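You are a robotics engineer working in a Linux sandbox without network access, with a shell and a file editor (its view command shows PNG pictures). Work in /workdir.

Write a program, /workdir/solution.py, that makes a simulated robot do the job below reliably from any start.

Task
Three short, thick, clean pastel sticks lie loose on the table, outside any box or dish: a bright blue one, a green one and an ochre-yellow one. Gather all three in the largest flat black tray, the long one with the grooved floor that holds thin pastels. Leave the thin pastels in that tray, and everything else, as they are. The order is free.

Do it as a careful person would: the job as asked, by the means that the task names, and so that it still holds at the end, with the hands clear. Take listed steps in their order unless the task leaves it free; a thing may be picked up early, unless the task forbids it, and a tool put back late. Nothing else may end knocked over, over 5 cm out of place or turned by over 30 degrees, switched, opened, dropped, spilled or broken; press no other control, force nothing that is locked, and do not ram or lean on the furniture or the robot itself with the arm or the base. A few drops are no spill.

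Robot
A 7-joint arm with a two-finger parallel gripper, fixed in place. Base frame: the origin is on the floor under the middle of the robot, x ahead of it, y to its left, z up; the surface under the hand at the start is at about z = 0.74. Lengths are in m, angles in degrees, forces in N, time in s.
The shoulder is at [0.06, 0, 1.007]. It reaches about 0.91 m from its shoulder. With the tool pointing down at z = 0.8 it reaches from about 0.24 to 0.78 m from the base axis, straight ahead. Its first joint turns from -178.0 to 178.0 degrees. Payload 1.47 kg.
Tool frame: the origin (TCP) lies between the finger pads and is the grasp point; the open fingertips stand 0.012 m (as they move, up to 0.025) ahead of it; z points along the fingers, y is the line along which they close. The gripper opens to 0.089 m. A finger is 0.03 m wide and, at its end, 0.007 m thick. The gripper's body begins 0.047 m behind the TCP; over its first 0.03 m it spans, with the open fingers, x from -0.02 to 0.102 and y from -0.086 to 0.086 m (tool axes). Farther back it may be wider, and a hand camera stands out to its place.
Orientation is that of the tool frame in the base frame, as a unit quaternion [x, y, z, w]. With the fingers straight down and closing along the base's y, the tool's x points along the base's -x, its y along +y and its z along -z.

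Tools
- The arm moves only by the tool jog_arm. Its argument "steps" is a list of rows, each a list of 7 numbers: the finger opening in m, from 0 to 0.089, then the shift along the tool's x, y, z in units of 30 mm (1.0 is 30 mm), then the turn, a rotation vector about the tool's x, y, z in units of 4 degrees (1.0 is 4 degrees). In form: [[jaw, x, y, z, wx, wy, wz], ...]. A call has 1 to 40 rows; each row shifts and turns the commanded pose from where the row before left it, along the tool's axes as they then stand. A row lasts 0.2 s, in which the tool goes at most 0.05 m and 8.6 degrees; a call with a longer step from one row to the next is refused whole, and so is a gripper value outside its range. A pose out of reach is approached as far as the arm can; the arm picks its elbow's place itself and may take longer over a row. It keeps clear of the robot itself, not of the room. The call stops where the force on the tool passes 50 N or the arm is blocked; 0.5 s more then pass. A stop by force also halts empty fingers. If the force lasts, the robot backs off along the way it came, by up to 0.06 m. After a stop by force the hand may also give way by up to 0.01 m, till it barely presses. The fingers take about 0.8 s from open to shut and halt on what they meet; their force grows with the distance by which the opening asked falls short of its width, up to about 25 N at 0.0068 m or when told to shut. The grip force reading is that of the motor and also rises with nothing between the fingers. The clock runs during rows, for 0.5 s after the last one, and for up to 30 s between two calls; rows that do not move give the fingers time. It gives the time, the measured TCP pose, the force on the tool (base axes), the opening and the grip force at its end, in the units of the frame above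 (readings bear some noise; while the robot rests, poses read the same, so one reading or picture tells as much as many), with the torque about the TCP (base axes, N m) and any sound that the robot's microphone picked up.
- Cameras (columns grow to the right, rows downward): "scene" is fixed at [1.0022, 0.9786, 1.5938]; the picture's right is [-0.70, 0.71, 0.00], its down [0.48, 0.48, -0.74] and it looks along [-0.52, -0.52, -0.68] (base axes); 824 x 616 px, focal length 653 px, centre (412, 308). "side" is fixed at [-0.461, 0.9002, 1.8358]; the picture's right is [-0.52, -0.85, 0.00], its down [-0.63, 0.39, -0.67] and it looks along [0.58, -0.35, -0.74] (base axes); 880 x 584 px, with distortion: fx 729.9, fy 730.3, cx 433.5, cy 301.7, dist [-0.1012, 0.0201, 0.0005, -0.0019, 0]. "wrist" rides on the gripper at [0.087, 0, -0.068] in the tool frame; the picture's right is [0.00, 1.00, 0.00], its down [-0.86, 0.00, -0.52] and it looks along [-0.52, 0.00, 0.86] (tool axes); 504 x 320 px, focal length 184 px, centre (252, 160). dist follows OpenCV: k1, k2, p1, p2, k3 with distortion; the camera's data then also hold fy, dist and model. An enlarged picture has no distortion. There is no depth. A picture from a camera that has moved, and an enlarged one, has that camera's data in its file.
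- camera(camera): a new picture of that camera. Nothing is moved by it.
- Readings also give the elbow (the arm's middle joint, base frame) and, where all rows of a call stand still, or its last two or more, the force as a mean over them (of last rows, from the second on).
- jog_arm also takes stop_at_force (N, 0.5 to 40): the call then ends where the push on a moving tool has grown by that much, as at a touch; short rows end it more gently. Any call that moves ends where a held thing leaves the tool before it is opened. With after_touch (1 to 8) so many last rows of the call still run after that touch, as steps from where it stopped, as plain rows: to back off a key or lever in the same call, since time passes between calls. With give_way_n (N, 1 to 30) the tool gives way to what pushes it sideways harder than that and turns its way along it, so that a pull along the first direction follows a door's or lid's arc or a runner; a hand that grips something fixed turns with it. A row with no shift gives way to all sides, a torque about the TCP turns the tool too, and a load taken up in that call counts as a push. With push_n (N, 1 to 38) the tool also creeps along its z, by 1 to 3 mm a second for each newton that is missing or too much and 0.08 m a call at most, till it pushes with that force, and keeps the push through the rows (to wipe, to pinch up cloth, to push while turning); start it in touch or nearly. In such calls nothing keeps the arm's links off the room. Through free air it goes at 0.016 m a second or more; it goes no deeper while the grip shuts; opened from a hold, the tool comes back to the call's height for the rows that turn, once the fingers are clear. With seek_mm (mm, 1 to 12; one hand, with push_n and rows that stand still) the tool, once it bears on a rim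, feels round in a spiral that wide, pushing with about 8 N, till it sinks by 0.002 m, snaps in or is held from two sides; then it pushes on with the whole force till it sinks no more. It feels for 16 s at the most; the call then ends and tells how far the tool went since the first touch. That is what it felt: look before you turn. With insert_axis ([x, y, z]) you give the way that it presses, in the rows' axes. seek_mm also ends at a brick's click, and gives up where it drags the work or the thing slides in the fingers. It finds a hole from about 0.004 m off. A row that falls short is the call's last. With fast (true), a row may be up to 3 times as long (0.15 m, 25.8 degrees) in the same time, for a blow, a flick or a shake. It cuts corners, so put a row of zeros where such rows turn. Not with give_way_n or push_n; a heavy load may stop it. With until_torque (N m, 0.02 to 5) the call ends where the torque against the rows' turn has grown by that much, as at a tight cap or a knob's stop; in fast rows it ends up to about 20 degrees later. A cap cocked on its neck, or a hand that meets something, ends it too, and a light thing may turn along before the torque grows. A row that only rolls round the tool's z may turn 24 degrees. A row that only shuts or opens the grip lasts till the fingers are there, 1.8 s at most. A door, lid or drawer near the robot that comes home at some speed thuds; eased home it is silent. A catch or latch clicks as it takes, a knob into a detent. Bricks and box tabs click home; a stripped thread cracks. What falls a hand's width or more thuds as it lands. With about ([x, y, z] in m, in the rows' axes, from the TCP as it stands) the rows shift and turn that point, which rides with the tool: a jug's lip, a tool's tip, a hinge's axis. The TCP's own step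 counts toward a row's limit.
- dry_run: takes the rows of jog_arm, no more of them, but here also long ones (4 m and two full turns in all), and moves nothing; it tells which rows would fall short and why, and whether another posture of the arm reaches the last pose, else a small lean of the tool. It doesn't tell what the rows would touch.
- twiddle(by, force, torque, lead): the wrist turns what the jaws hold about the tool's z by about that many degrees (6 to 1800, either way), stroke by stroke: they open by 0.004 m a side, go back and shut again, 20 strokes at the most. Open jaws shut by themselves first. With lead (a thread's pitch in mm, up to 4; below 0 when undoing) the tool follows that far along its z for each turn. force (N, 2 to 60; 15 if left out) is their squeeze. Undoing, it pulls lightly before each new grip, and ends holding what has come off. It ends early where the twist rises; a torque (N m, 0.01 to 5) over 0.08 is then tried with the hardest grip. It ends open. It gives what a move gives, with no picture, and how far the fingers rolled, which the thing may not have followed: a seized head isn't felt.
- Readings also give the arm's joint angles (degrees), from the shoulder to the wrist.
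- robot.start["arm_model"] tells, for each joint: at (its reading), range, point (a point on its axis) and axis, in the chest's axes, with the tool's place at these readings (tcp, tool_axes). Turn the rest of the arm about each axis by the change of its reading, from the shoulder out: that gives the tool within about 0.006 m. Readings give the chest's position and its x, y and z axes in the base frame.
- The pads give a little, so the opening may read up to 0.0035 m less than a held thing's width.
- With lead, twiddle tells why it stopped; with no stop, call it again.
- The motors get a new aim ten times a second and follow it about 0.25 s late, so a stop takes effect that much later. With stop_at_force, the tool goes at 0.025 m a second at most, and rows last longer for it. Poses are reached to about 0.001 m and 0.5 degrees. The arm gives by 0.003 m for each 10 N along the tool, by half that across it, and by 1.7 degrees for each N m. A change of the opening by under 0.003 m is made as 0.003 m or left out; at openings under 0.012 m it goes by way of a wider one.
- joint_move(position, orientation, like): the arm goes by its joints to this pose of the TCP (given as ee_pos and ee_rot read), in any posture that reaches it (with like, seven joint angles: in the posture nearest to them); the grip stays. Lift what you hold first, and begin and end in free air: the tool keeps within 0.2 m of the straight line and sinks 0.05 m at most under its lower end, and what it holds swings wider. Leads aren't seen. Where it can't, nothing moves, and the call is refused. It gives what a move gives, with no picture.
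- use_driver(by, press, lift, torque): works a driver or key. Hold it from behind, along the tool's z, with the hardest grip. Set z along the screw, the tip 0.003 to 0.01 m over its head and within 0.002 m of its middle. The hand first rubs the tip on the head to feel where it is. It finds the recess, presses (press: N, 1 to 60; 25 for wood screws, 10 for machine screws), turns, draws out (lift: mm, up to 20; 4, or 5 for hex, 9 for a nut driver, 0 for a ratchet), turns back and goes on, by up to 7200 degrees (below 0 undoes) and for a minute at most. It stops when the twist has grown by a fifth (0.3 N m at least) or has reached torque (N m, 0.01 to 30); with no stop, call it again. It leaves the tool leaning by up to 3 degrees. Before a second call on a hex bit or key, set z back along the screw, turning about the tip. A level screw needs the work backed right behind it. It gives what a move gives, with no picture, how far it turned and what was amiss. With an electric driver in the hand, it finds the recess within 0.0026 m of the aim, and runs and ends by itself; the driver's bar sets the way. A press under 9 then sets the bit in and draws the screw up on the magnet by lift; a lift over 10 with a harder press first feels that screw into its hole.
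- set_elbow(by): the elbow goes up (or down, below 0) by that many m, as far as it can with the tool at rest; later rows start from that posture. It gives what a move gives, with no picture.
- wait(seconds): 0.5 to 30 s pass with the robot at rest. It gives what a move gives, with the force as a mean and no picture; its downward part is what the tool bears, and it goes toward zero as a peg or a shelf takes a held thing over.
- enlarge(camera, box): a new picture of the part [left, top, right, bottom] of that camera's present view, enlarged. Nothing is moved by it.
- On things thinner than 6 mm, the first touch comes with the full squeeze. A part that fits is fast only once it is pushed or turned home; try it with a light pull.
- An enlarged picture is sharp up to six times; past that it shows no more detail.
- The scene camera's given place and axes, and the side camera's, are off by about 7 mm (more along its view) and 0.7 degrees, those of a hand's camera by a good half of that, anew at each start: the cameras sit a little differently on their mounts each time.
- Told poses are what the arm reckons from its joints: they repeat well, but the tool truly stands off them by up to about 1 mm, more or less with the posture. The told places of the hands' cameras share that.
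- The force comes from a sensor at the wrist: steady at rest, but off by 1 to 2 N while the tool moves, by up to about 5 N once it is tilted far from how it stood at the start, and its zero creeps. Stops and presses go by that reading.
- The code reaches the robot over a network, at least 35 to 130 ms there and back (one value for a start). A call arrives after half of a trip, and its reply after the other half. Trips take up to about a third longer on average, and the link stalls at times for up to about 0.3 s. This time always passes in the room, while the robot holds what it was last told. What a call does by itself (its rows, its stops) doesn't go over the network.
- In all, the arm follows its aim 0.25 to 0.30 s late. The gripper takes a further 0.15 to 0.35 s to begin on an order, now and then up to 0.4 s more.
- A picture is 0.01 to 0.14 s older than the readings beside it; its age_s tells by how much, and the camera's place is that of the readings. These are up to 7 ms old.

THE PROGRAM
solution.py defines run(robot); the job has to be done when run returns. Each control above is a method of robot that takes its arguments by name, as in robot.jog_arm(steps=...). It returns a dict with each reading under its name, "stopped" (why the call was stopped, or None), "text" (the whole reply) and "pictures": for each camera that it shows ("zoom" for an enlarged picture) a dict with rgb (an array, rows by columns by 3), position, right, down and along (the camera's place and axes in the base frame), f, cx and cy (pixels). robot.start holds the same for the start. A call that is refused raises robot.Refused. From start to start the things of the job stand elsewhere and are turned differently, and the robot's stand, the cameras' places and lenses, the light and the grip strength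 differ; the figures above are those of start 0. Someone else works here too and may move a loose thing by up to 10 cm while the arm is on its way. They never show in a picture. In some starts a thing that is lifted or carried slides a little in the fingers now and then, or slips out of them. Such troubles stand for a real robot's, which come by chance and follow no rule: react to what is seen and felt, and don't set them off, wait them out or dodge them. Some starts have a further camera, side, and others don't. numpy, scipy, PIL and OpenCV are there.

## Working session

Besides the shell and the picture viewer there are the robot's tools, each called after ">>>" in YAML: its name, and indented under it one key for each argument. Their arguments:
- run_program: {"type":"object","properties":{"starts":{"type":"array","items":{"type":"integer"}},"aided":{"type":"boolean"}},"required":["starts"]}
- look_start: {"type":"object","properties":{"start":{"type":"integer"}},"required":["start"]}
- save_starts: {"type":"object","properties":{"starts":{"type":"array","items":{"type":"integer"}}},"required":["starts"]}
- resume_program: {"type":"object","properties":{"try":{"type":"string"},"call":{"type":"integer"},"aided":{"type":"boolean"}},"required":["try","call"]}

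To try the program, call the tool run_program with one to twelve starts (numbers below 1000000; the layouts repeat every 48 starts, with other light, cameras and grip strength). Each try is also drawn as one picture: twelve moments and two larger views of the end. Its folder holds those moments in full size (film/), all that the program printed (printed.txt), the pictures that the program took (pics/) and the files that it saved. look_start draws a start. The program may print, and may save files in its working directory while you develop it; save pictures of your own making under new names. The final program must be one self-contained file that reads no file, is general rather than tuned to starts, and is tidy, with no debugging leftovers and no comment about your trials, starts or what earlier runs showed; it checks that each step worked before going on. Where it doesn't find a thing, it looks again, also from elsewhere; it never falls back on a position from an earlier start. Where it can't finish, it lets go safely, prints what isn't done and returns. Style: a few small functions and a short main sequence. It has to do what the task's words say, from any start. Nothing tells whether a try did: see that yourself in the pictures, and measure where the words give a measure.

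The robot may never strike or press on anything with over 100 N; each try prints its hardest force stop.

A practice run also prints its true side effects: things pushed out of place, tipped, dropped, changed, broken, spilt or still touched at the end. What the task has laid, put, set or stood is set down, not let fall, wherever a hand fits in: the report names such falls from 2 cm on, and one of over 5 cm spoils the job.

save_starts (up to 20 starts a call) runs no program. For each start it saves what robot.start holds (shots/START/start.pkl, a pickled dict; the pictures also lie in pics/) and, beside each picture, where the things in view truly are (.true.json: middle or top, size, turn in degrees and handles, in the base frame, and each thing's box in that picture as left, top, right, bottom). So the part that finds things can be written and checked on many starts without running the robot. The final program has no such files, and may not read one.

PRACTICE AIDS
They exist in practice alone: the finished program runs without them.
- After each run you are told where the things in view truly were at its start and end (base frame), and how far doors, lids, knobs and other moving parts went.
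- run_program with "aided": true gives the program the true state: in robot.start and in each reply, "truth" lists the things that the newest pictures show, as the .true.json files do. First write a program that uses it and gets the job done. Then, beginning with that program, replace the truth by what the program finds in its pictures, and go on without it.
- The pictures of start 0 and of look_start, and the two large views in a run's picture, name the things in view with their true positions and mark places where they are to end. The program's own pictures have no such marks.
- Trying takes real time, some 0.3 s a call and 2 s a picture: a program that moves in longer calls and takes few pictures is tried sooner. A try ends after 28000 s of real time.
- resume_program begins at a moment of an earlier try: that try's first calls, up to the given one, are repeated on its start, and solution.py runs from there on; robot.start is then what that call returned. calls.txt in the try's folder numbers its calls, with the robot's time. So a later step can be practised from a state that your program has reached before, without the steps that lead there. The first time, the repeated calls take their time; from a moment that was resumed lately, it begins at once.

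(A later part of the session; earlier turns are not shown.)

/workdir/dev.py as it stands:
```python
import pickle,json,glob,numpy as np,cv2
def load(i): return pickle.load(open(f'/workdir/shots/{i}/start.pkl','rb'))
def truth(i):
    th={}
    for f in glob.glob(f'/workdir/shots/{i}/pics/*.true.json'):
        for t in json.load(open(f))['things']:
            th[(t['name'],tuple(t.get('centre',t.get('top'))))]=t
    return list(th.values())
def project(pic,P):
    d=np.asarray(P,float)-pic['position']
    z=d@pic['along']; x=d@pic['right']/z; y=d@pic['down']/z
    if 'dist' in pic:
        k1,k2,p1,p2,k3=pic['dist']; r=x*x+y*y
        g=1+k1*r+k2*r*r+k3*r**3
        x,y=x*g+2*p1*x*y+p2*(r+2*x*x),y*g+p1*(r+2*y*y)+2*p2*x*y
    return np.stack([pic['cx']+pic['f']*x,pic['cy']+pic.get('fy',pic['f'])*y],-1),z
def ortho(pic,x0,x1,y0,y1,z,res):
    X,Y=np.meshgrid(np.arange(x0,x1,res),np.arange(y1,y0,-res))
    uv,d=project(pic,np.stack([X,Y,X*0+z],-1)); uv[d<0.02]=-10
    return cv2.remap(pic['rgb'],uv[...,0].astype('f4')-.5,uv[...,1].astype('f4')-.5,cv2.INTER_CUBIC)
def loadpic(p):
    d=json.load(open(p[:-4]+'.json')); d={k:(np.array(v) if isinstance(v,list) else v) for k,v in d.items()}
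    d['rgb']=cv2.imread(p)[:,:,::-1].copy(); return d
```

View /workdir/view/a.png

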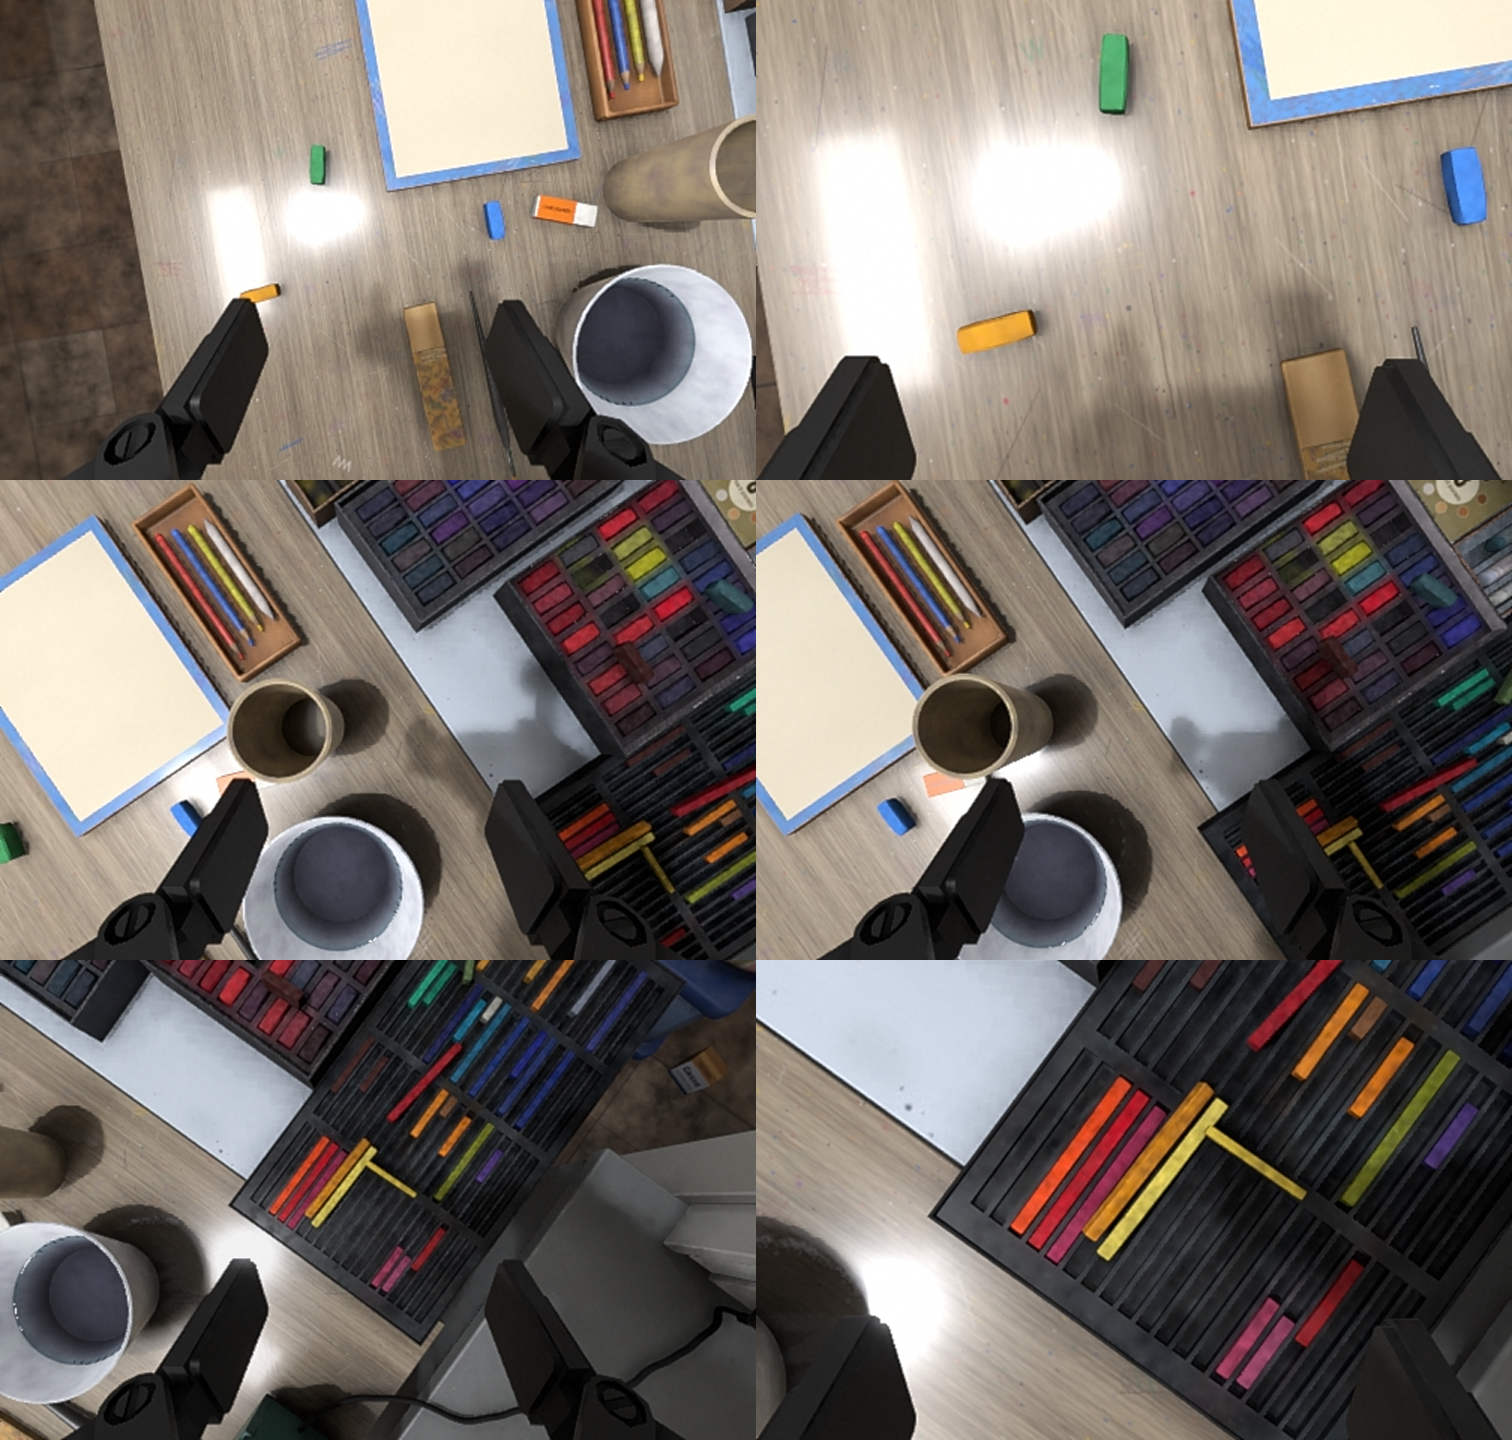

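View /workdir/view/b.png

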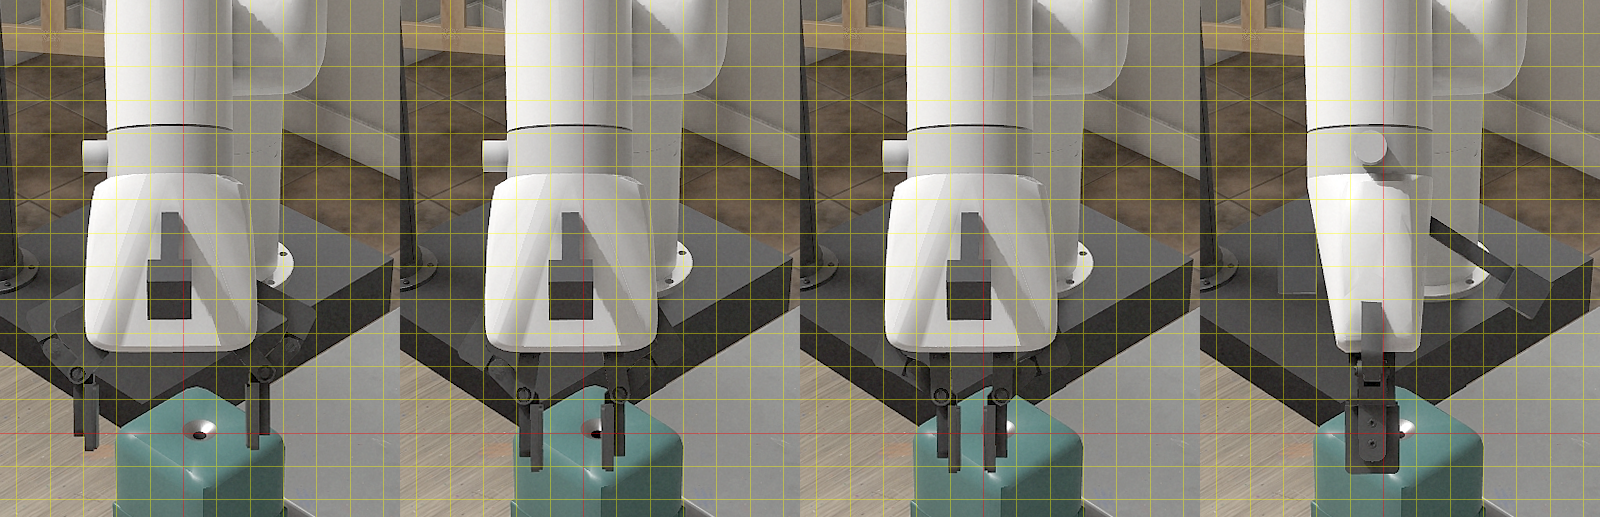

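```bash
cd /workdir; cat > feas.py <<'E'
from dev import *
from scipy.spatial.transform import Rotation as Rot
import itertools,sys
def box(x0,x1,y0,y1,z0,z1,s=0.006):
    g=np.stack(np.meshgrid(*[np.linspace(a,b,max(2,int(np.ceil((b-a)/s))+1)) for a,b in((x0,x1),(y0,y1),(z0,z1))],indexing='ij'),-1)
    m=np.ones(g.shape[:3],bool); m[1:-1,1:-1,1:-1]=False
    return g[m]
def hand(g):
    w=g/2; t=0.0245 if g<0.04 else 0.022
    half=np.vstack([box(-.016,.016,w,w+.007,t-.042,t),box(-.008,.008,w+.007,w+.014,t-.045,t-.008),box(-.008,.008,w,w+.019,t-.056,t-.04),box(-.008,.008,w,w+.04,t-.09,t-.056)])
    return np.vstack([half,half*[1,-1,1],box(-.027,.027,-.052,.052,-.1,-.05,.012),box(-.037,.037,-.052,.052,-.16,-.1,.015),box(-.04,.04,-.04,.04,-.27,-.16,.02),box(.07,.105,-.014,.014,-.1,-.065,.012)])
def cyl(P,c,r,h):
    dr=np.hypot(P[...,0]-c[0],P[...,1]-c[1])-r; dz=P[...,2]-h
    return np.hypot(np.maximum(dr,0),np.maximum(dz,0))+np.minimum(np.maximum(dr,dz),0)
S=np.array([0.06,0,1.007])
for i in (4,20,25,28,35):
    T=truth(i); tr=[t for t in T if 'slotted' in t['name']][0]
    ang=np.radians(tr['yaw']+90.6); ang=round(ang/(np.pi/4))*np.pi/4
    Q=np.array([[np.cos(ang),-np.sin(ang)],[np.sin(ang),np.cos(ang)]])
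    w=lambda p:Q@(np.array(p)-[0.746,0.381])+tr['top'][:2]
    mug,bowl=w([.432,.695]),w([.375,.555])
    st=min([t for t in T if 'half' in t['name']],key=lambda t:np.linalg.norm(t['centre'][:2]-mug))
    c=np.array(st['centre']); yaw=st['yaw']; az=np.degrees(np.arctan2(c[1],c[0]-.06))
    res=[]
    for kind,base,g,ds in(('side',0,0.03,range(-40,41,10)),('end',90,0.05,range(-20,21,10))):
      for d,flip,tilt,lean,sh in itertools.product(ds,(0,180),range(0,61,5),range(-20,21,10),(-.01,0,.01)):
        h=yaw+base+d+flip
        if abs((h-az+180)%360-180)>120: continue
        if kind=='end' and sh: continue
        gg=g+(0.03*abs(np.sin(np.radians(d))) if kind=='side' else 0)
        H=hand(gg)
        R=(Rot.from_euler('z',h,degrees=True)*Rot.from_euler('x',lean,degrees=True)*Rot.from_euler('y',-tilt,degrees=True)*Rot.from_euler('x',np.pi)).as_matrix()
        P=H@R.T
        pinch=R@[-0.016*min(1,tilt/30),0,0.0245]
        u=np.array([np.cos(np.radians(yaw)),np.sin(np.radians(yaw))])
        p=np.array([*(c[:2]+sh*u-pinch[:2]),0.7415-P[:,2].min()])
        v=p-0.2468*R[:,2]-S; a=v@R[:,2]; pe=np.sqrt(v@v-a*a); reach=np.hypot(a,pe-0.076)
        if reach>0.647: continue
        P=P+p
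        cl=min(cyl(P,mug,0.038,0.836).min(),cyl(P,bowl,0.075,0.801).min())
        res.append((round(cl*1000,1),kind,d,int((h-az+180)%360-180),tilt,lean,sh,round(reach,3)))
    res.sort(reverse=True)
    print(i,c,yaw,round(az))
    for name,f in (('any',lambda r:True),('nolean',lambda r:r[5]==0),('nolean d<=20',lambda r:r[5]==0 and abs(r[2])<=20),('lean10 d<=20',lambda r:abs(r[5])<=10 and abs(r[2])<=20),('nolean d0',lambda r:r[5]==0 and r[2]==0)):
        print('   ',name,[tuple(map(lambda x:x if isinstance(x,str) else float(x),r)) for r in res if f(r)][:2])
E
python3 feas.py
```

```text
4 [0.569 0.72  0.747] 104.0 55
    any [(-4.3, 'side', -10.0, 39.0, 60.0, -20.0, -0.01, 0.64), (-8.5, 'side', -10.0, 39.0, 55.0, -20.0, -0.01, 0.642)]
    nolean [(-18.7, 'side', -30.0, 19.0, 60.0, 0.0, -0.01, 0.64), (-18.8, 'side', -30.0, 19.0, 55.0, 0.0, -0.01, 0.644)]
    nolean d<=20 [(-36.4, 'end', 20.0, -20.0, 60.0, 0.0, 0.0, 0.647)]
    lean10 d<=20 [(-14.0, 'side', -20.0, 29.0, 60.0, -10.0, -0.01, 0.64), (-16.8, 'side', -20.0, 29.0, 55.0, -10.0, -0.01, 0.643)]
    nolean d0 []
20 [ 0.661 -0.502  0.747] 170.0 -40
    any [(22.3, 'side', 20.0, 49.0, 60.0, 20.0, 0.01, 0.636), (20.3, 'side', 20.0, 49.0, 55.0, 20.0, 0.01, 0.644)]
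    nolean [(13.1, 'side', 30.0, 59.0, 60.0, 0.0, 0.01, 0.628), (13.1, 'side', 30.0, 59.0, 55.0, 0.0, 0.01, 0.628)]
    nolean d<=20 [(8.6, 'side', 20.0, 49.0, 60.0, 0.0, 0.0, 0.603), (8.6, 'side', 10.0, 39.0, 35.0, 0.0, 0.01, 0.605)]
    lean10 d<=20 [(16.0, 'side', 20.0, 49.0, 55.0, 10.0, 0.01, 0.621), (14.4, 'side', 0.0, 29.0, 35.0, 10.0, 0.01, 0.612)]
    nolean d0 [(6.4, 'side', 0.0, 29.0, 35.0, 0.0, 0.01, 0.592), (4.9, 'side', 0.0, 29.0, 40.0, 0.0, 0.0, 0.588)]
25 [0.568 0.64  0.747] -121.0 52
    any [(35.2, 'side', 30.0, 37.0, 60.0, 20.0, -0.01, 0.644), (35.2, 'side', 10.0, 17.0, 40.0, 20.0, -0.01, 0.642)]
    nolean [(23.4, 'side', 30.0, 37.0, 40.0, 0.0, -0.01, 0.642), (21.7, 'side', 40.0, 47.0, 50.0, 0.0, -0.01, 0.646)]
    nolean d<=20 [(19.1, 'side', 20.0, 27.0, 30.0, 0.0, 0.0, 0.645), (18.8, 'side', 20.0, 27.0, 35.0, 0.0, -0.01, 0.641)]
    lean10 d<=20 [(30.1, 'side', 20.0, 27.0, 40.0, 10.0, -0.01, 0.645), (25.2, 'side', 20.0, 27.0, 45.0, 10.0, -0.01, 0.633)]
    nolean d0 [(13.1, 'side', 0.0, 7.0, 30.0, 0.0, 0.01, 0.623), (12.1, 'side', 0.0, 7.0, 25.0, 0.0, 0.01, 0.638)]
28 [0.501 0.633 0.747] -127.0 55
    any [(28.2, 'side', 10.0, 7.0, 25.0, 20.0, 0.01, 0.608), (27.1, 'side', 20.0, 17.0, 35.0, 20.0, -0.01, 0.614)]
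    nolean [(14.0, 'side', 40.0, 37.0, 20.0, 0.0, -0.01, 0.645), (13.8, 'side', 40.0, 37.0, 25.0, 0.0, -0.01, 0.632)]
    nolean d<=20 [(8.3, 'side', 20.0, 17.0, 30.0, 0.0, -0.01, 0.602), (6.7, 'side', 20.0, 17.0, 25.0, 0.0, 0.0, 0.606)]
    lean10 d<=20 [(19.0, 'side', 20.0, 17.0, 25.0, 10.0, 0.0, 0.62), (18.5, 'side', 20.0, 17.0, 20.0, 10.0, 0.01, 0.627)]
    nolean d0 [(6.2, 'side', 0.0, -2.0, 30.0, 0.0, 0.01, 0.577), (4.6, 'side', 0.0, -2.0, 35.0, 0.0, 0.0, 0.572)]
35 [0.511 0.685 0.747] 153.0 57
    any [(14.3, 'side', -30.0, 66.0, 55.0, -20.0, -0.01, 0.644), (13.7, 'side', -40.0, 56.0, 60.0, -10.0, -0.01, 0.64)]
    nolean [(-0.8, 'end', 20.0, 26.0, 55.0, 0.0, 0.0, 0.596), (-4.9, 'end', 20.0, 26.0, 50.0, 0.0, 0.0, 0.603)]
    nolean d<=20 [(-0.8, 'end', 20.0, 26.0, 55.0, 0.0, 0.0, 0.596), (-4.9, 'end', 20.0, 26.0, 50.0, 0.0, 0.0, 0.603)]
    lean10 d<=20 [(5.4, 'end', 20.0, 26.0, 60.0, 10.0, 0.0, 0.599), (4.5, 'end', 20.0, 26.0, 55.0, 10.0, 0.0, 0.606)]
    nolean d0 [(-22.6, 'end', 0.0, 6.0, 60.0, 0.0, 0.0, 0.584), (-25.7, 'end', 0.0, 6.0, 55.0, 0.0, 0.0, 0.586)]
```

```bash
cd /workdir; cat > solution.py <<'E'
import numpy as np, pickle
from scipy.spatial.transform import Rotation as Rot
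SHOULDER=np.array([0.06,0,1.007]); LENS=np.array([0.087,0,-0.068]); FLIP=Rot.from_euler('x',180,degrees=True)
def rotation(pose):
    return Rot.from_euler('ZXY', np.asarray(pose)[...,3:]*[1,1,-1], degrees=True)*FLIP
def azimuth(p): return np.degrees(np.arctan2(p[1]-SHOULDER[1],p[0]-SHOULDER[0]))
def wrap(a,period=360): return (a+period/2)%period-period/2
class Arm:
    def __init__(s, robot):
        s.robot, s.state, s.jaw = robot, robot.start, 0.089
    def pose(s):
        p=np.array(s.state['ee_pos']); a=(Rot.from_quat(s.state['ee_rot'])*FLIP).as_euler('ZXY',degrees=True)*[1,1,-1]
        near=azimuth(p)-s.state['joint angles'][6]
        a[0]=near+wrap(a[0]-near)
        return np.r_[p,a]
    def go(s,goal,**kw):
        start=s.pose(); goal=np.array(goal,float)
        goal[3]=azimuth(goal)+wrap(goal[3]-azimuth(goal))
        pol=lambda p:np.r_[np.hypot(*(p[:2]-SHOULDER[:2])),np.radians(azimuth(p)),p[2:]]
        a,b=pol(start),pol(goal); d=b-a
        n=int(max(np.linalg.norm([d[0],d[1]*max(a[0],b[0]),d[2]])/0.045,np.abs(d[3:]).sum()/8))+1
        path=np.linspace(a,b,n+1); path[:,:2]=SHOULDER[:2]+path[:,:1]*np.c_[np.cos(path[:,1]),np.sin(path[:,1])]
        R=rotation(path); back=R[:-1].inv()
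        rows=np.c_[np.full(n,s.jaw),back.apply(np.diff(path[:,:3],axis=0))/0.03,(back*R[1:]).as_rotvec(degrees=True)/4].tolist()
        for k in range(0,n,40): s.state=s.robot.jog_arm(steps=rows[k:k+40],**kw)
        e=s.pose()-goal
        if np.abs(e[:3]).max()>0.003 or s.state['stopped']: print('go',goal.round(3),'err',e.round(3),s.state['stopped'])
    def view(s,xy,turn=0,z=1.03):
        pose=np.r_[xy,z,azimuth(xy)+turn,0,31.2]
        pose[:3]-=rotation(pose).apply(LENS)
        s.go(pose)
        return s.robot.camera(camera='wrist')['pictures']['wrist']
def run(robot):
    a=Arm(robot); T=robot.start['truth']
    if isinstance(T,dict): T=[t for v in T.values() for t in (v['things'] if isinstance(v,dict) else v)]
    tray=[t for t in T if 'slotted' in t['name']][0]
    sticks=list({tuple(t['centre']):t for t in T if 'half' in t['name']}.values())
    p=a.pose(); print(a.state['joint angles'],a.state['elbow'])
    a.go(np.r_[p[:2],max(p[2],0.98),azimuth(p),0,0]); print(a.state['joint angles'],a.state['elbow'])
    a.state=robot.set_elbow(by=0.2); print(a.state['joint angles'],a.state['elbow'])
    y=np.radians(tray['yaw']+90); u=np.array([np.cos(y),np.sin(y)]); c=np.array(tray['top'][:2])
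    c=min([c+0.13*u,c-0.13*u],key=np.linalg.norm)
    data=[]
    for name,xy,t in [('tray',c,tray)]+[('stick',np.array(s['centre'][:2]),s) for s in sticks]:
        d=xy-SHOULDER[:2]; r=np.linalg.norm(d); d/=r; e=np.array([-d[1],d[0]])
        xy=SHOULDER[:2]+d*min(r,0.825)
        pics=[a.view(xy+0.04*(i*d+j*e)) for i,j in ((-1,-1),(1,-1),(1,1),(-1,1),(0,0))]
        if name=='tray': pics+=[a.view(xy,t_) for t_ in (50,-40)]
        print(name,a.state['joint angles'])
        data.append((name,t,pics))
    pickle.dump(data,open('data.pkl','wb'))
E
```

```text
(no output)
```

>>> run_program:
  starts: [27,35,5,20]
  aided: true

```text
start 27: the program ran to its end; ended at 46 s after 46 calls; force stops 0; side effects: none; picture: runs/004_start27/film.png
truly, at the start (base frame, m): soft half stick middle [0.653, 0.377, 0.747], turned 91.0 degrees; slotted pastel tray top [0.832, -0.223, 0.752], turned -135.0 degrees; soft half stick middle [0.438, 0.498, 0.747], turned 161.0 degrees; soft half stick middle [0.481, 0.362, 0.747], turned 2.0 degrees; electric pencil sharpener middle [0.495, 0.021, 0.801], turned -135.0 degrees; shavings tray middle [0.486, 0.031, 0.765], turned -135.0 degrees; hard pastel middle [0.665, -0.133, 0.751], turned -45.0 degrees; hard pastel middle [0.673, -0.125, 0.751], turned -45.0 degrees; electric pencil sharpener cord middle [0.527, -0.25, 0.748]; bristle brush middle [0.573, 0.219, 0.746], turned -132.0 degrees; hard pastel middle [0.684, -0.168, 0.751], turned -45.0 degrees; water bowl middle [0.693, 0.163, 0.771], turned -135.0 degrees; hard pastel middle [0.76, -0.068, 0.751], turned -45.0 degrees; hard pastel middle [0.758, -0.096, 0.756], turned 133.0 degrees; hard pastel middle [0.769, -0.061, 0.751], turned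 -45.0 degrees; hard pastel middle [0.768, -0.09, 0.757], turned 132.0 degrees
truly, at the end (base frame, m): soft half stick middle [0.653, 0.377, 0.747], turned 91.0 degrees; slotted pastel tray top [0.832, -0.223, 0.752], turned -135.0 degrees; soft half stick middle [0.438, 0.498, 0.747], turned 161.0 degrees; soft half stick middle [0.481, 0.362, 0.747], turned 2.0 degrees; sanding paddle middle [0.553, 0.282, 0.743], turned -132.0 degrees; bristle brush middle [0.573, 0.219, 0.746], turned -132.0 degrees; electric pencil sharpener middle [0.495, 0.021, 0.801], turned -135.0 degrees; water bowl middle [0.693, 0.163, 0.771], turned -135.0 degrees; shavings tray middle [0.486, 0.031, 0.765], turned -135.0 degrees; eraser middle [0.767, 0.272, 0.746], turned -65.0 degrees; pencil pot middle [0.832, 0.221, 0.788], turned -135.0 degrees; sanded pastel panel middle [0.841, 0.453, 0.744], turned -135.0 degrees
[-93.1, 43.2, 105.0, 125.8, -43.6, 73.6, -147.8] [0.1001, -0.1931, 1.2301]
[-124.0, 15.6, 126.5, 124.2, -13.7, 65.8, 11.3] [0.068, -0.0639, 1.298]
[-148.9, 10.4, 148.8, 124.4, -6.0, 64.6, 4.8] [0.0662, -0.028, 1.3029]
tray [-126.6, -63.3, 99.4, 95.2, 54.7, 49.1, 18.3]
stick [-94.9, -40.1, 118.0, 103.2, 61.4, 35.0, -38.7]
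stick [-61.0, -24.2, 112.6, 122.2, 52.7, 24.0, -38.1]
stick [-36.2, -12.7, 79.8, 138.8, 38.6, 15.1, -29.1]

start 35: the program ran to its end; ended at 45 s after 46 calls; force stops 0; side effects: none; picture: runs/004_start35/film.png
truly, at the start (base frame, m): soft half stick middle [0.511, 0.685, 0.747], turned 153.0 degrees; slotted pastel tray top [0.746, 0.381, 0.752], turned -91.0 degrees; soft half stick middle [0.021, 0.656, 0.747], turned 131.0 degrees; soft half stick middle [0.04, 0.59, 0.747], turned -6.0 degrees; sanding paddle middle [0.192, 0.54, 0.743], turned -87.0 degrees; bristle brush middle [0.25, 0.51, 0.746], turned -87.0 degrees; electric pencil sharpener middle [0.335, 0.315, 0.801], turned -90.0 degrees; shavings tray middle [0.322, 0.315, 0.765], turned -90.0 degrees; water bowl middle [0.375, 0.555, 0.771], turned -90.0 degrees
truly, at the end (base frame, m): soft half stick middle [0.511, 0.685, 0.747], turned 153.0 degrees; slotted pastel tray top [0.746, 0.381, 0.752], turned -91.0 degrees; soft half stick middle [0.021, 0.656, 0.747], turned 131.0 degrees; soft half stick middle [0.04, 0.59, 0.747], turned -6.0 degrees; sanding paddle middle [0.192, 0.54, 0.743], turned -87.0 degrees; bristle brush middle [0.25, 0.51, 0.746], turned -87.0 degrees; water bowl middle [0.375, 0.555, 0.771], turned -90.0 degrees; eraser middle [0.35, 0.685, 0.746], turned -20.0 degrees; electric pencil sharpener middle [0.335, 0.315, 0.801], turned -90.0 degrees; shavings tray middle [0.322, 0.315, 0.765], turned -90.0 degrees; sanded pastel panel middle [0.275, 0.865, 0.744], turned -90.0 degrees; pencil pot middle [0.432, 0.695, 0.788], turned -90.0 degrees
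[86.0, -14.1, 0.9, 122.4, 0.2, 71.6, -93.1] [0.0578, -0.02, 1.304]
[73.7, -14.4, 12.0, 122.4, 3.2, 71.7, -2.8] [0.0431, -0.019, 1.304]
[73.7, -14.4, 11.9, 122.4, 3.2, 71.7, -2.9] [0.0431, -0.019, 1.304]
tray [79.0, 29.8, -42.8, 102.9, -7.1, 33.5, 54.8]
stick [59.4, 45.6, -4.2, 69.6, 4.7, 33.9, -2.6]
stick [85.2, 14.4, 8.2, 119.3, -6.4, 15.2, 4.7]
stick [81.8, 3.3, 10.0, 133.8, -0.9, 11.9, 0.2]

start 5: the program ran to its end; ended at 45 s after 46 calls; force stops 0; side effects: none; picture: runs/004_start5/film.png
truly, at the start (base frame, m): soft half stick middle [0.104, 0.546, 0.747], turned -71.0 degrees; slotted pastel tray top [0.746, 0.381, 0.752], turned -91.0 degrees; soft half stick middle [-0.012, 0.698, 0.747], turned 79.0 degrees; soft half stick middle [0.104, 0.502, 0.747], turned -174.0 degrees; electric pencil sharpener middle [0.335, 0.315, 0.801], turned -90.0 degrees; shavings tray middle [0.322, 0.315, 0.765], turned -90.0 degrees; bristle brush middle [0.25, 0.51, 0.746], turned -87.0 degrees; sanding paddle middle [0.192, 0.54, 0.743], turned -87.0 degrees; water bowl middle [0.375, 0.555, 0.771], turned -90.0 degrees; eraser middle [0.35, 0.685, 0.746], turned -20.0 degrees; hard pastel middle [0.564, 0.326, 0.751], turned -1.0 degrees; hard pastel middle [0.565, 0.337, 0.751], turned -1.0 degrees
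truly, at the end (base frame, m): soft half stick middle [0.104, 0.546, 0.747], turned -71.0 degrees; slotted pastel tray top [0.746, 0.381, 0.752], turned -91.0 degrees; soft half stick middle [-0.012, 0.698, 0.747], turned 79.0 degrees; soft half stick middle [0.104, 0.502, 0.747], turned -174.0 degrees; sanding paddle middle [0.192, 0.54, 0.743], turned -87.0 degrees; bristle brush middle [0.25, 0.51, 0.746], turned -87.0 degrees; electric pencil sharpener middle [0.335, 0.315, 0.801], turned -90.0 degrees; shavings tray middle [0.322, 0.315, 0.765], turned -90.0 degrees; water bowl middle [0.375, 0.555, 0.771], turned -90.0 degrees; eraser middle [0.35, 0.685, 0.746], turned -20.0 degrees; pencil pot middle [0.432, 0.695, 0.788], turned -90.0 degrees
[71.4, -19.1, 0.2, 135.9, 0.1, 63.2, -108.4] [0.0449, -0.044, 1.3012]
[53.9, -20.5, 15.8, 134.3, 6.1, 65.5, -5.1] [0.0161, -0.0361, 1.2991]
[54.0, -20.5, 15.8, 134.4, 6.1, 65.5, -5.2] [0.0161, -0.0361, 1.2991]
tray [67.0, 25.7, -28.8, 102.3, -19.1, 34.8, 62.2]
stick [97.2, -4.5, -12.0, 142.8, -4.3, 10.2, 3.3]
stick [104.2, 22.0, -8.5, 108.1, 7.3, 19.1, -5.1]
stick [98.7, -12.8, -15.4, 151.0, -11.4, 10.4, 8.6]

start 20: the program ran to its end; ended at 43 s after 46 calls; force stops 0; side effects: none; picture: runs/004_start20/film.png
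truly, at the start (base frame, m): soft half stick middle [0.661, -0.502, 0.747], turned 170.0 degrees; slotted pastel tray top [0.381, -0.746, 0.752], turned 179.0 degrees; soft half stick middle [0.834, -0.134, 0.747], turned 42.0 degrees; soft half stick middle [0.524, -0.071, 0.747], turned 0.0 degrees; electric pencil sharpener middle [0.315, -0.335, 0.801], turned 180.0 degrees; electric pencil sharpener cord middle [0.146, -0.55, 0.748]; shavings tray middle [0.315, -0.322, 0.765], turned 180.0 degrees; hard pastel middle [0.326, -0.564, 0.751], turned -91.0 degrees; hard pastel middle [0.337, -0.565, 0.751], turned -91.0 degrees; hard pastel middle [0.314, -0.603, 0.751], turned -91.0 degrees; hard pastel middle [0.386, -0.637, 0.758], turned -178.0 degrees; hard pastel middle [0.418, -0.604, 0.756], turned 88.0 degrees; hard pastel middle [0.429, -0.607, 0.757], turned 87.0 degrees; hard pastel middle [0.439, -0.586, 0.751], turned -91.0 degrees; hard pastel middle [0.336, -0.694, 0.751], turned -91.0 degrees; hard pastel middle [0.313, -0.706, 0.751], turned -91.0 degrees
truly, at the end (base frame, m): soft half stick middle [0.661, -0.502, 0.747], turned 170.0 degrees; slotted pastel tray top [0.381, -0.746, 0.752], turned 179.0 degrees; soft half stick middle [0.834, -0.134, 0.747], turned 42.0 degrees; soft half stick middle [0.524, -0.071, 0.747], turned 0.0 degrees; sanding paddle middle [0.54, -0.192, 0.743], turned -177.0 degrees; bristle brush middle [0.51, -0.25, 0.746], turned -177.0 degrees; electric pencil sharpener middle [0.315, -0.335, 0.801], turned 180.0 degrees; shavings tray middle [0.315, -0.322, 0.765], turned 180.0 degrees; water bowl middle [0.555, -0.375, 0.771], turned 180.0 degrees; eraser middle [0.685, -0.35, 0.746], turned -110.0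 degrees; pencil pot middle [0.695, -0.432, 0.788], turned 180.0 degrees
[-71.0, -0.3, -0.8, 108.9, 0.0, 71.4, 108.3] [0.076, -0.0482, 1.3001]
[-67.9, -0.3, -3.9, 108.8, -0.1, 71.4, 0.2] [0.0759, -0.049, 1.3001]
[-67.9, -0.3, -3.9, 108.9, -0.1, 71.4, 0.2] [0.0758, -0.048, 1.3]
tray [-32.8, 29.3, -26.7, 96.8, -17.2, 36.5, 60.5]
stick [-44.8, 37.2, 6.3, 83.8, -6.8, 28.4, 3.9]
stick [-21.2, 38.8, 14.8, 82.0, -15.9, 30.2, 9.1]
stick [-22.1, -20.2, 16.4, 156.8, 20.0, 12.1, -15.2]
```

```bash
cd /workdir; cat > per.py <<'E'
import numpy as np, cv2, itertools
from scipy import ndimage as ndi
from scipy.optimize import least_squares
from scipy.spatial.transform import Rotation as Rot
TABLE=0.74
LENS=np.array([0.087,0,-0.068])
LENS_AXES=np.array([[0,1,0],[-0.8556,0,-0.5176],[-0.5176,0,0.8556]])
def tip(opening): return np.interp(opening,[0.02,0.055,0.089],[0.0245,0.0215,0.012])
def hand_boxes(opening):
    w,t=opening/2,tip(opening)
    finger=[(-.016,.016,w,w+.007,t-.042,t),(-.008,.008,w,w+.014,t-.045,t-.008),(-.008,.008,w,w+.019,t-.056,t-.04),(-.008,.008,w,w+.04,t-.09,t-.056)]
    finger+=[(a,b,-d,-c,e,f) for a,b,c,d,e,f in finger]
    return np.reshape(finger,(-1,3,2))
class View:
    def __init__(s,pic,mount=np.zeros(6)):
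        axes=np.array([pic['right'],pic['down'],pic['along']])
        s.rgb=pic['rgb']; s.position=pic['position']+mount[:3]@axes
        s.axes=Rot.from_rotvec(mount[3:]).as_matrix()@axes
        s.focal=np.array([pic['f'],pic.get('fy',pic['f'])]); s.centre=np.array([pic['cx'],pic['cy']])-0.5
        s.dist=pic.get('dist')
    def pixels(s,P):
        d=(P-s.position)@s.axes.T
        xy=d[...,:2]/np.maximum(d[...,2:],1e-3)
        if s.dist is not None:
            k1,k2,p1,p2,k3=s.dist; xy=xy.clip(-1.2,1.2); x,y=xy[...,0],xy[...,1]; r=x*x+y*y
            g=1+r*(k1+r*(k2+r*k3))
            xy=np.stack([x*g+2*p1*x*y+p2*(r+2*x*x),y*g+p1*(r+2*y*y)+2*p2*x*y],-1)
        return (xy*s.focal+s.centre).astype(np.float32)
    def rays(s,uv):
        xy=(uv-s.centre)/s.focal
        return xy@s.axes[:2]+s.axes[2]
    def homography(s,z):
        K=np.array([[s.focal[0],0,s.centre[0]],[0,s.focal[1],s.centre[1]],[0,0,1]])
        return K@s.axes@np.c_[np.eye(3)[:,:2],[0,0,z]-s.position]
def finger_mask(shape,opening,f=183.6):
    m=np.zeros(shape[:2],np.uint8)
    for b in hand_boxes(opening):
        d=(np.array(list(itertools.product(*b)))-LENS)@LENS_AXES.T
        uv=d[:,:2]/np.maximum(d[:,2:],0.005)*f+np.array(shape[1::-1])/2
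        cv2.fillConvexPoly(m,cv2.convexHull(uv.astype(np.int32)),1)
    return cv2.dilate(m,np.ones((25,25),np.uint8))>0
def calibrate(pics):
    sift=cv2.SIFT_create(contrastThreshold=0.02); clear=(~finger_mask(pics[0]['rgb'].shape,0.089)).astype(np.uint8)
    feats=[sift.detectAndCompute(cv2.cvtColor(p['rgb'],cv2.COLOR_RGB2GRAY),clear) for p in pics]
    pairs=[]
    for i,j in itertools.combinations(range(len(pics)),2):
        if np.linalg.norm(pics[i]['position']-pics[j]['position'])<0.03: continue
        good=[a for a,b in cv2.BFMatcher().knnMatch(feats[i][1],feats[j][1],k=2) if a.distance<0.7*b.distance]
        pairs.append((i,j,np.array([feats[i][0][m.queryIdx].pt for m in good])-0.25,np.array([feats[j][0][m.trainIdx].pt for m in good])-0.25))
    def res(m):
        V=[View(p,m) for p in pics]; out=[m/([0.003]*3+[0.005]*3)]
        for i,j,a,b in pairs:
            n=np.cross(V[j].position-V[i].position,V[i].rays(a))
            out.append((n*V[j].rays(b)).sum(1)/np.linalg.norm(n,axis=1)*V[j].focal[0])
        return np.concatenate(out)
    r=least_squares(res,np.zeros(6),loss='cauchy',x_scale=0.004)
    print('cal',(r.x[:3]*1000).round(1),np.degrees(r.x[3:]).round(2),len(r.fun),np.median(np.abs(res(np.zeros(6)))).round(2),np.median(np.abs(r.fun)).round(2))
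    return r.x
E
cat > t1.py <<'E'
from per import *
import pickle,glob
def hsv(rgb): return cv2.cvtColor(rgb.astype('f4')/255,cv2.COLOR_RGB2HSV)
for f in sorted(glob.glob('runs/004*/data.pkl')):
    D=pickle.load(open(f,'rb')); m=calibrate(D[0][2]); print(f)
    for name,t,pics in D[1:]:
        o=[]
        for mm in (m*0,m):
            v=View(pics[4],mm); c=np.array(t['centre'])
            X,Y=np.meshgrid(np.arange(-.032,.032,.0005),np.arange(-.032,.032,.0005))
            uv=v.pixels(np.stack([X+c[0],Y+c[1],X*0+.748],-1)); im=cv2.remap(v.rgb,uv,None,cv2.INTER_LINEAR)
            k=hsv(im)[...,1]>0.5; L,n=ndi.label(k); k=L==L[64,64]
            o.append((round(X[k].mean()*1000,1).item(),round(Y[k].mean()*1000,1).item()))
        print('   ',o)
E
python3 t1.py
python3 - <<'E'
from dev import *
from per import View
s=load(0); a,b=View(s['pictures']['scene']),View(s['pictures']['side'])
for name,p,q in (('lamp shade',(190,70),(637,62)),('lamp base',(128,212),(622,143)),('desk corner',(176,408),(404,166))):
    r1,r2=a.rays(np.array(p,float)),b.rays(np.array(q,float)); t=np.linalg.lstsq(np.c_[r1,-r2],b.position-a.position,rcond=None)[0]
    print(name,(a.position+t[0]*r1).round(3),(b.position+t[1]*r2).round(3))
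E
```

```text
cal [ 1.4  0.6 47. ] [-0.31 -0.75  0.32] 2796 1.01 0.24
runs/004_start20/data.pkl
    [(3.0, 2.8), (0.3, -1.6)]
    [(-0.2, -0.2), (-0.2, -0.2)]
    [(0.4, 3.3), (0.6, -1.7)]
cal [-0.3 -2.  -3.4] [ 0.03  0.37 -0.24] 3895 0.57 0.23
runs/004_start27/data.pkl
    [(-0.8, -4.1), (-0.3, -1.4)]
    [(0.9, -3.1), (0.2, -0.4)]
    [(-0.9, -4.1), (-1.0, -1.3)]
cal [-1.8  1.2 30.4] [-0.11  0.01 -0.33] 3386 0.54 0.32
runs/004_start35/data.pkl
    [(0.6, -1.1), (-1.4, -0.5)]
    [(-0.3, -0.2), (-0.3, -0.2)]
    [(1.9, -0.2), (-0.2, -0.9)]
cal [-1.8 -2.  18.7] [ 0.03 -0.13  0.  ] 3226 0.39 0.27
runs/004_start5/data.pkl
    [(1.6, -2.8), (0.4, -0.7)]
    [(-0.3, -0.1), (-0.2, -0.2)]
    [(2.1, -3.0), (0.9, -0.8)]
lamp shade [ 0.451 -0.133  1.104] [ 0.449 -0.128  1.095]
lamp base [ 0.588 -0.303  0.778] [ 0.584 -0.291  0.762]
desk corner [0.791 0.227 0.745] [0.794 0.213 0.756]
```

```bash
cd /workdir; cat >> per.py <<'E'
def relief(views):
    """Height of every pixel of the last view."""
    ref=views[-1]; shape=ref.rgb.shape[:2]; hidden=finger_mask(shape,0.089)
    blur=lambda a:cv2.blur(a,(5,5))
    def detail(v):
        g=np.sqrt(v.rgb.astype('f4'))
        d=g-cv2.GaussianBlur(g,(0,0),2.5)
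        return np.dstack([d,(~hidden).astype('f4')])
    D=[detail(v) for v in views]; a=D[-1][...,:3]; aa=blur((a*a).sum(2))
    top=ref.position[2]-TABLE
    levels=ref.position[2]-1/np.arange(1/(top+0.012),1/(top-0.135),0.03)
    cost=[]
    for z in levels:
        back=np.linalg.inv(ref.homography(z)); c=[]
        for v,d in zip(views[:-1],D):
            w=cv2.warpPerspective(d,v.homography(z)@back,shape[::-1],flags=cv2.INTER_LINEAR|cv2.WARP_INVERSE_MAP)
            b=w[...,:3]
            e=(blur(((a-b)**2).sum(2))+NOISE)/(aa+blur((b*b).sum(2))+NOISE)
            c.append(np.where(blur(w[...,3])>0.99,e,1))
        c=np.sort(c,0); cost.append(c[:3].mean(0)*0.5+c[:2].mean(0)*0.5)
    cost=np.array(cost)
    return levels,cost,hidden
NOISE=0.01
E
cat > t2.py <<'E'
from per import *
import pickle,glob,time
import matplotlib
E
cat > t2.py <<'E'
from per import *
import pickle,glob,time
rows=[]
for f,ks in (('runs/004_start35/data.pkl',(0,1)),('runs/004_start5/data.pkl',(1,)),('runs/004_start20/data.pkl',(1,))):
    D=pickle.load(open(f,'rb')); m=calibrate(D[0][2]); m[2]=0
    for k in ks:
        name,t,pics=D[k]; V=[View(p,m) for p in pics[:5]]
        t0=time.time(); L,C,hid=relief(V); print(len(L),time.time()-t0)
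        best=C.argmin(0); z=L[best]-TABLE; cm=C.min(0)
        col=cv2.applyColorMap((np.sqrt(np.clip(z+0.005,0,0.135)/0.135)*255).astype('u1'),cv2.COLORMAP_TURBO)
        ok=(cm<0.3)&~hid
        print(np.median(z[ok&(abs(z)<0.005)]))
        c2=col*ok[...,None]
        rows.append(np.hstack([V[-1].rgb[...,::-1],col,c2]))
cv2.imwrite('view/a.png',np.vstack(rows))
E
python3 t2.py
```

```text
cal [-1.8  1.2 30.4] [-0.11  0.01 -0.33] 3386 0.54 0.32
106 9.70235013961792
-0.0014995491251813542
104 9.451304197311401
-0.0013694024381004644
cal [-1.8 -2.  18.7] [ 0.03 -0.13  0.  ] 3226 0.39 0.27
105 10.089508771896362
0.0011217004192203284
cal [ 1.4  0.6 47. ] [-0.31 -0.75  0.32] 2796 1.01 0.24
105 9.381160259246826
-0.0014381066950395205
```

View /workdir/view/a.png

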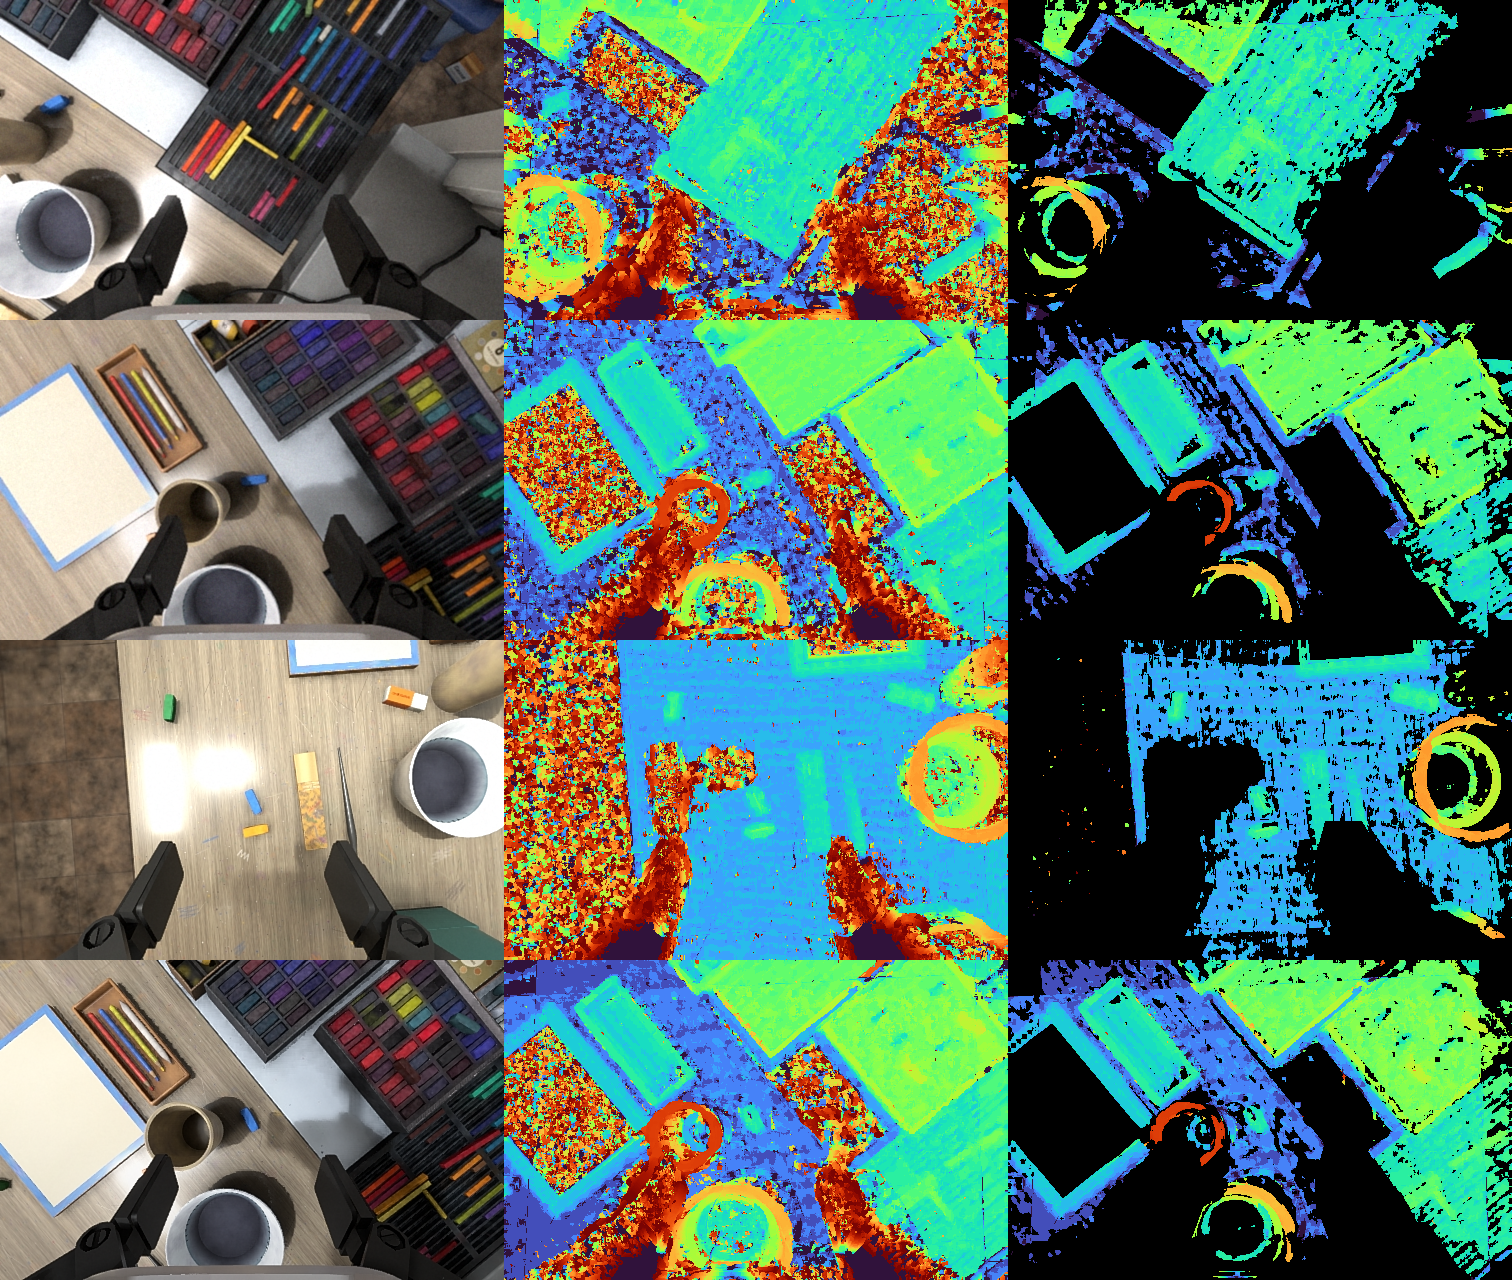

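```bash
cd /workdir; cat > t3.py <<'E'
from per import *
from dev import load,truth
import collections
S=collections.defaultdict(list); tiles=[]
for i in range(36):
    s=load(i); T=[t for t in truth(i) if 'half' in t['name']]
    for cam in('scene','side','wrist'):
        v=View(s['pictures'][cam]); 
        for t in T:
            c=np.array(t['centre']); X,Y=np.meshgrid(np.arange(-.05,.05,.001),np.arange(-.05,.05,.001))
            uv=v.pixels(np.stack([X+c[0],Y+c[1],X*0+.747],-1)); im=cv2.remap(v.rgb,uv,None,cv2.INTER_LINEAR)
            h=cv2.cvtColor(im.astype('f4')/255,cv2.COLOR_RGB2HSV)
            sc=cv2.blur(h[...,1]*h[...,2],(7,7))*(np.hypot(X,Y)<0.035); p=np.unravel_index(sc.argmax(),sc.shape)
            q=cv2.cvtColor(cv2.blur(im,(5,5)).astype('f4')/255,cv2.COLOR_RGB2HSV)[p]
            bg=cv2.cvtColor(np.median(im.reshape(-1,3),0).astype('f4')[None,None]/255,cv2.COLOR_RGB2HSV)[0,0]
            if q[1]<0.45: 
                if cam!='wrist': print(i,cam,'unseen',c,q.round(2))
                continue
            k='ochre' if q[0]<70 else 'green' if q[0]<180 else 'blue'
            S[k,cam!='wrist'].append(q); S['table',cam!='wrist'].append(bg)
np.set_printoptions(suppress=True,precision=2)
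for k,v in sorted(S.items()):
    print(k,len(v),np.percentile(np.array(v),[0,5,50,95,100],axis=0).T.tolist().__repr__()[:0],*[np.percentile(np.array(v)[:,j],[0,5,50,95,100]) for j in range(3)])
E
python3 t3.py
```

```text
5 side unseen [-0.012  0.698  0.747] [135.94   0.42   0.6 ]
10 side unseen [0.024 0.533 0.747] [132.     0.43   0.59]
17 side unseen [0.147 0.703 0.747] [208.31   0.43   0.82]
17 side unseen [0.059 0.546 0.747] [134.82   0.45   0.75]
24 side unseen [0.055 0.845 0.747] [136.83   0.44   0.73]
26 side unseen [ 0.866 -0.065  0.747] [140.     0.39   0.82]
28 side unseen [0.057 0.858 0.747] [134.07   0.4    0.79]
('blue', False) 23  [209.78 210.92 213.88 216.26 217.57] [0.52 0.55 0.61 0.68 0.69] [0.39 0.72 0.93 0.99 1.  ]
('blue', True) 69  [207.5  210.86 213.73 214.93 216.24] [0.49 0.56 0.63 0.68 0.68] [0.76 0.82 0.93 0.99 1.  ]
('green', False) 17  [133.01 133.59 138.62 141.35 141.75] [0.46 0.47 0.51 0.53 0.55] [0.6  0.61 0.66 0.78 0.88]
('green', True) 64  [130.4  134.66 138.36 142.72 144.95] [0.45 0.46 0.51 0.53 0.55] [0.55 0.58 0.68 0.78 0.81]
('ochre', False) 25  [36.25 37.59 39.05 43.61 45.22] [0.64 0.65 0.72 0.75 0.76] [0.52 0.79 0.97 1.   1.  ]
('ochre', True) 76  [35.61 37.36 39.88 45.25 49.09] [0.5  0.61 0.72 0.76 0.77] [0.58 0.87 0.97 1.   1.  ]
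('table', False) 65  [  0.     5.03  33.53 127.82 253.85] [0.   0.02 0.19 0.3  0.34] [0.   0.08 0.67 0.79 0.89]
('table', True) 209  [ 9.   30.   35.38 44.35 68.57] [0.05 0.11 0.19 0.25 0.3 ] [0.48 0.55 0.68 0.81 0.93]
```

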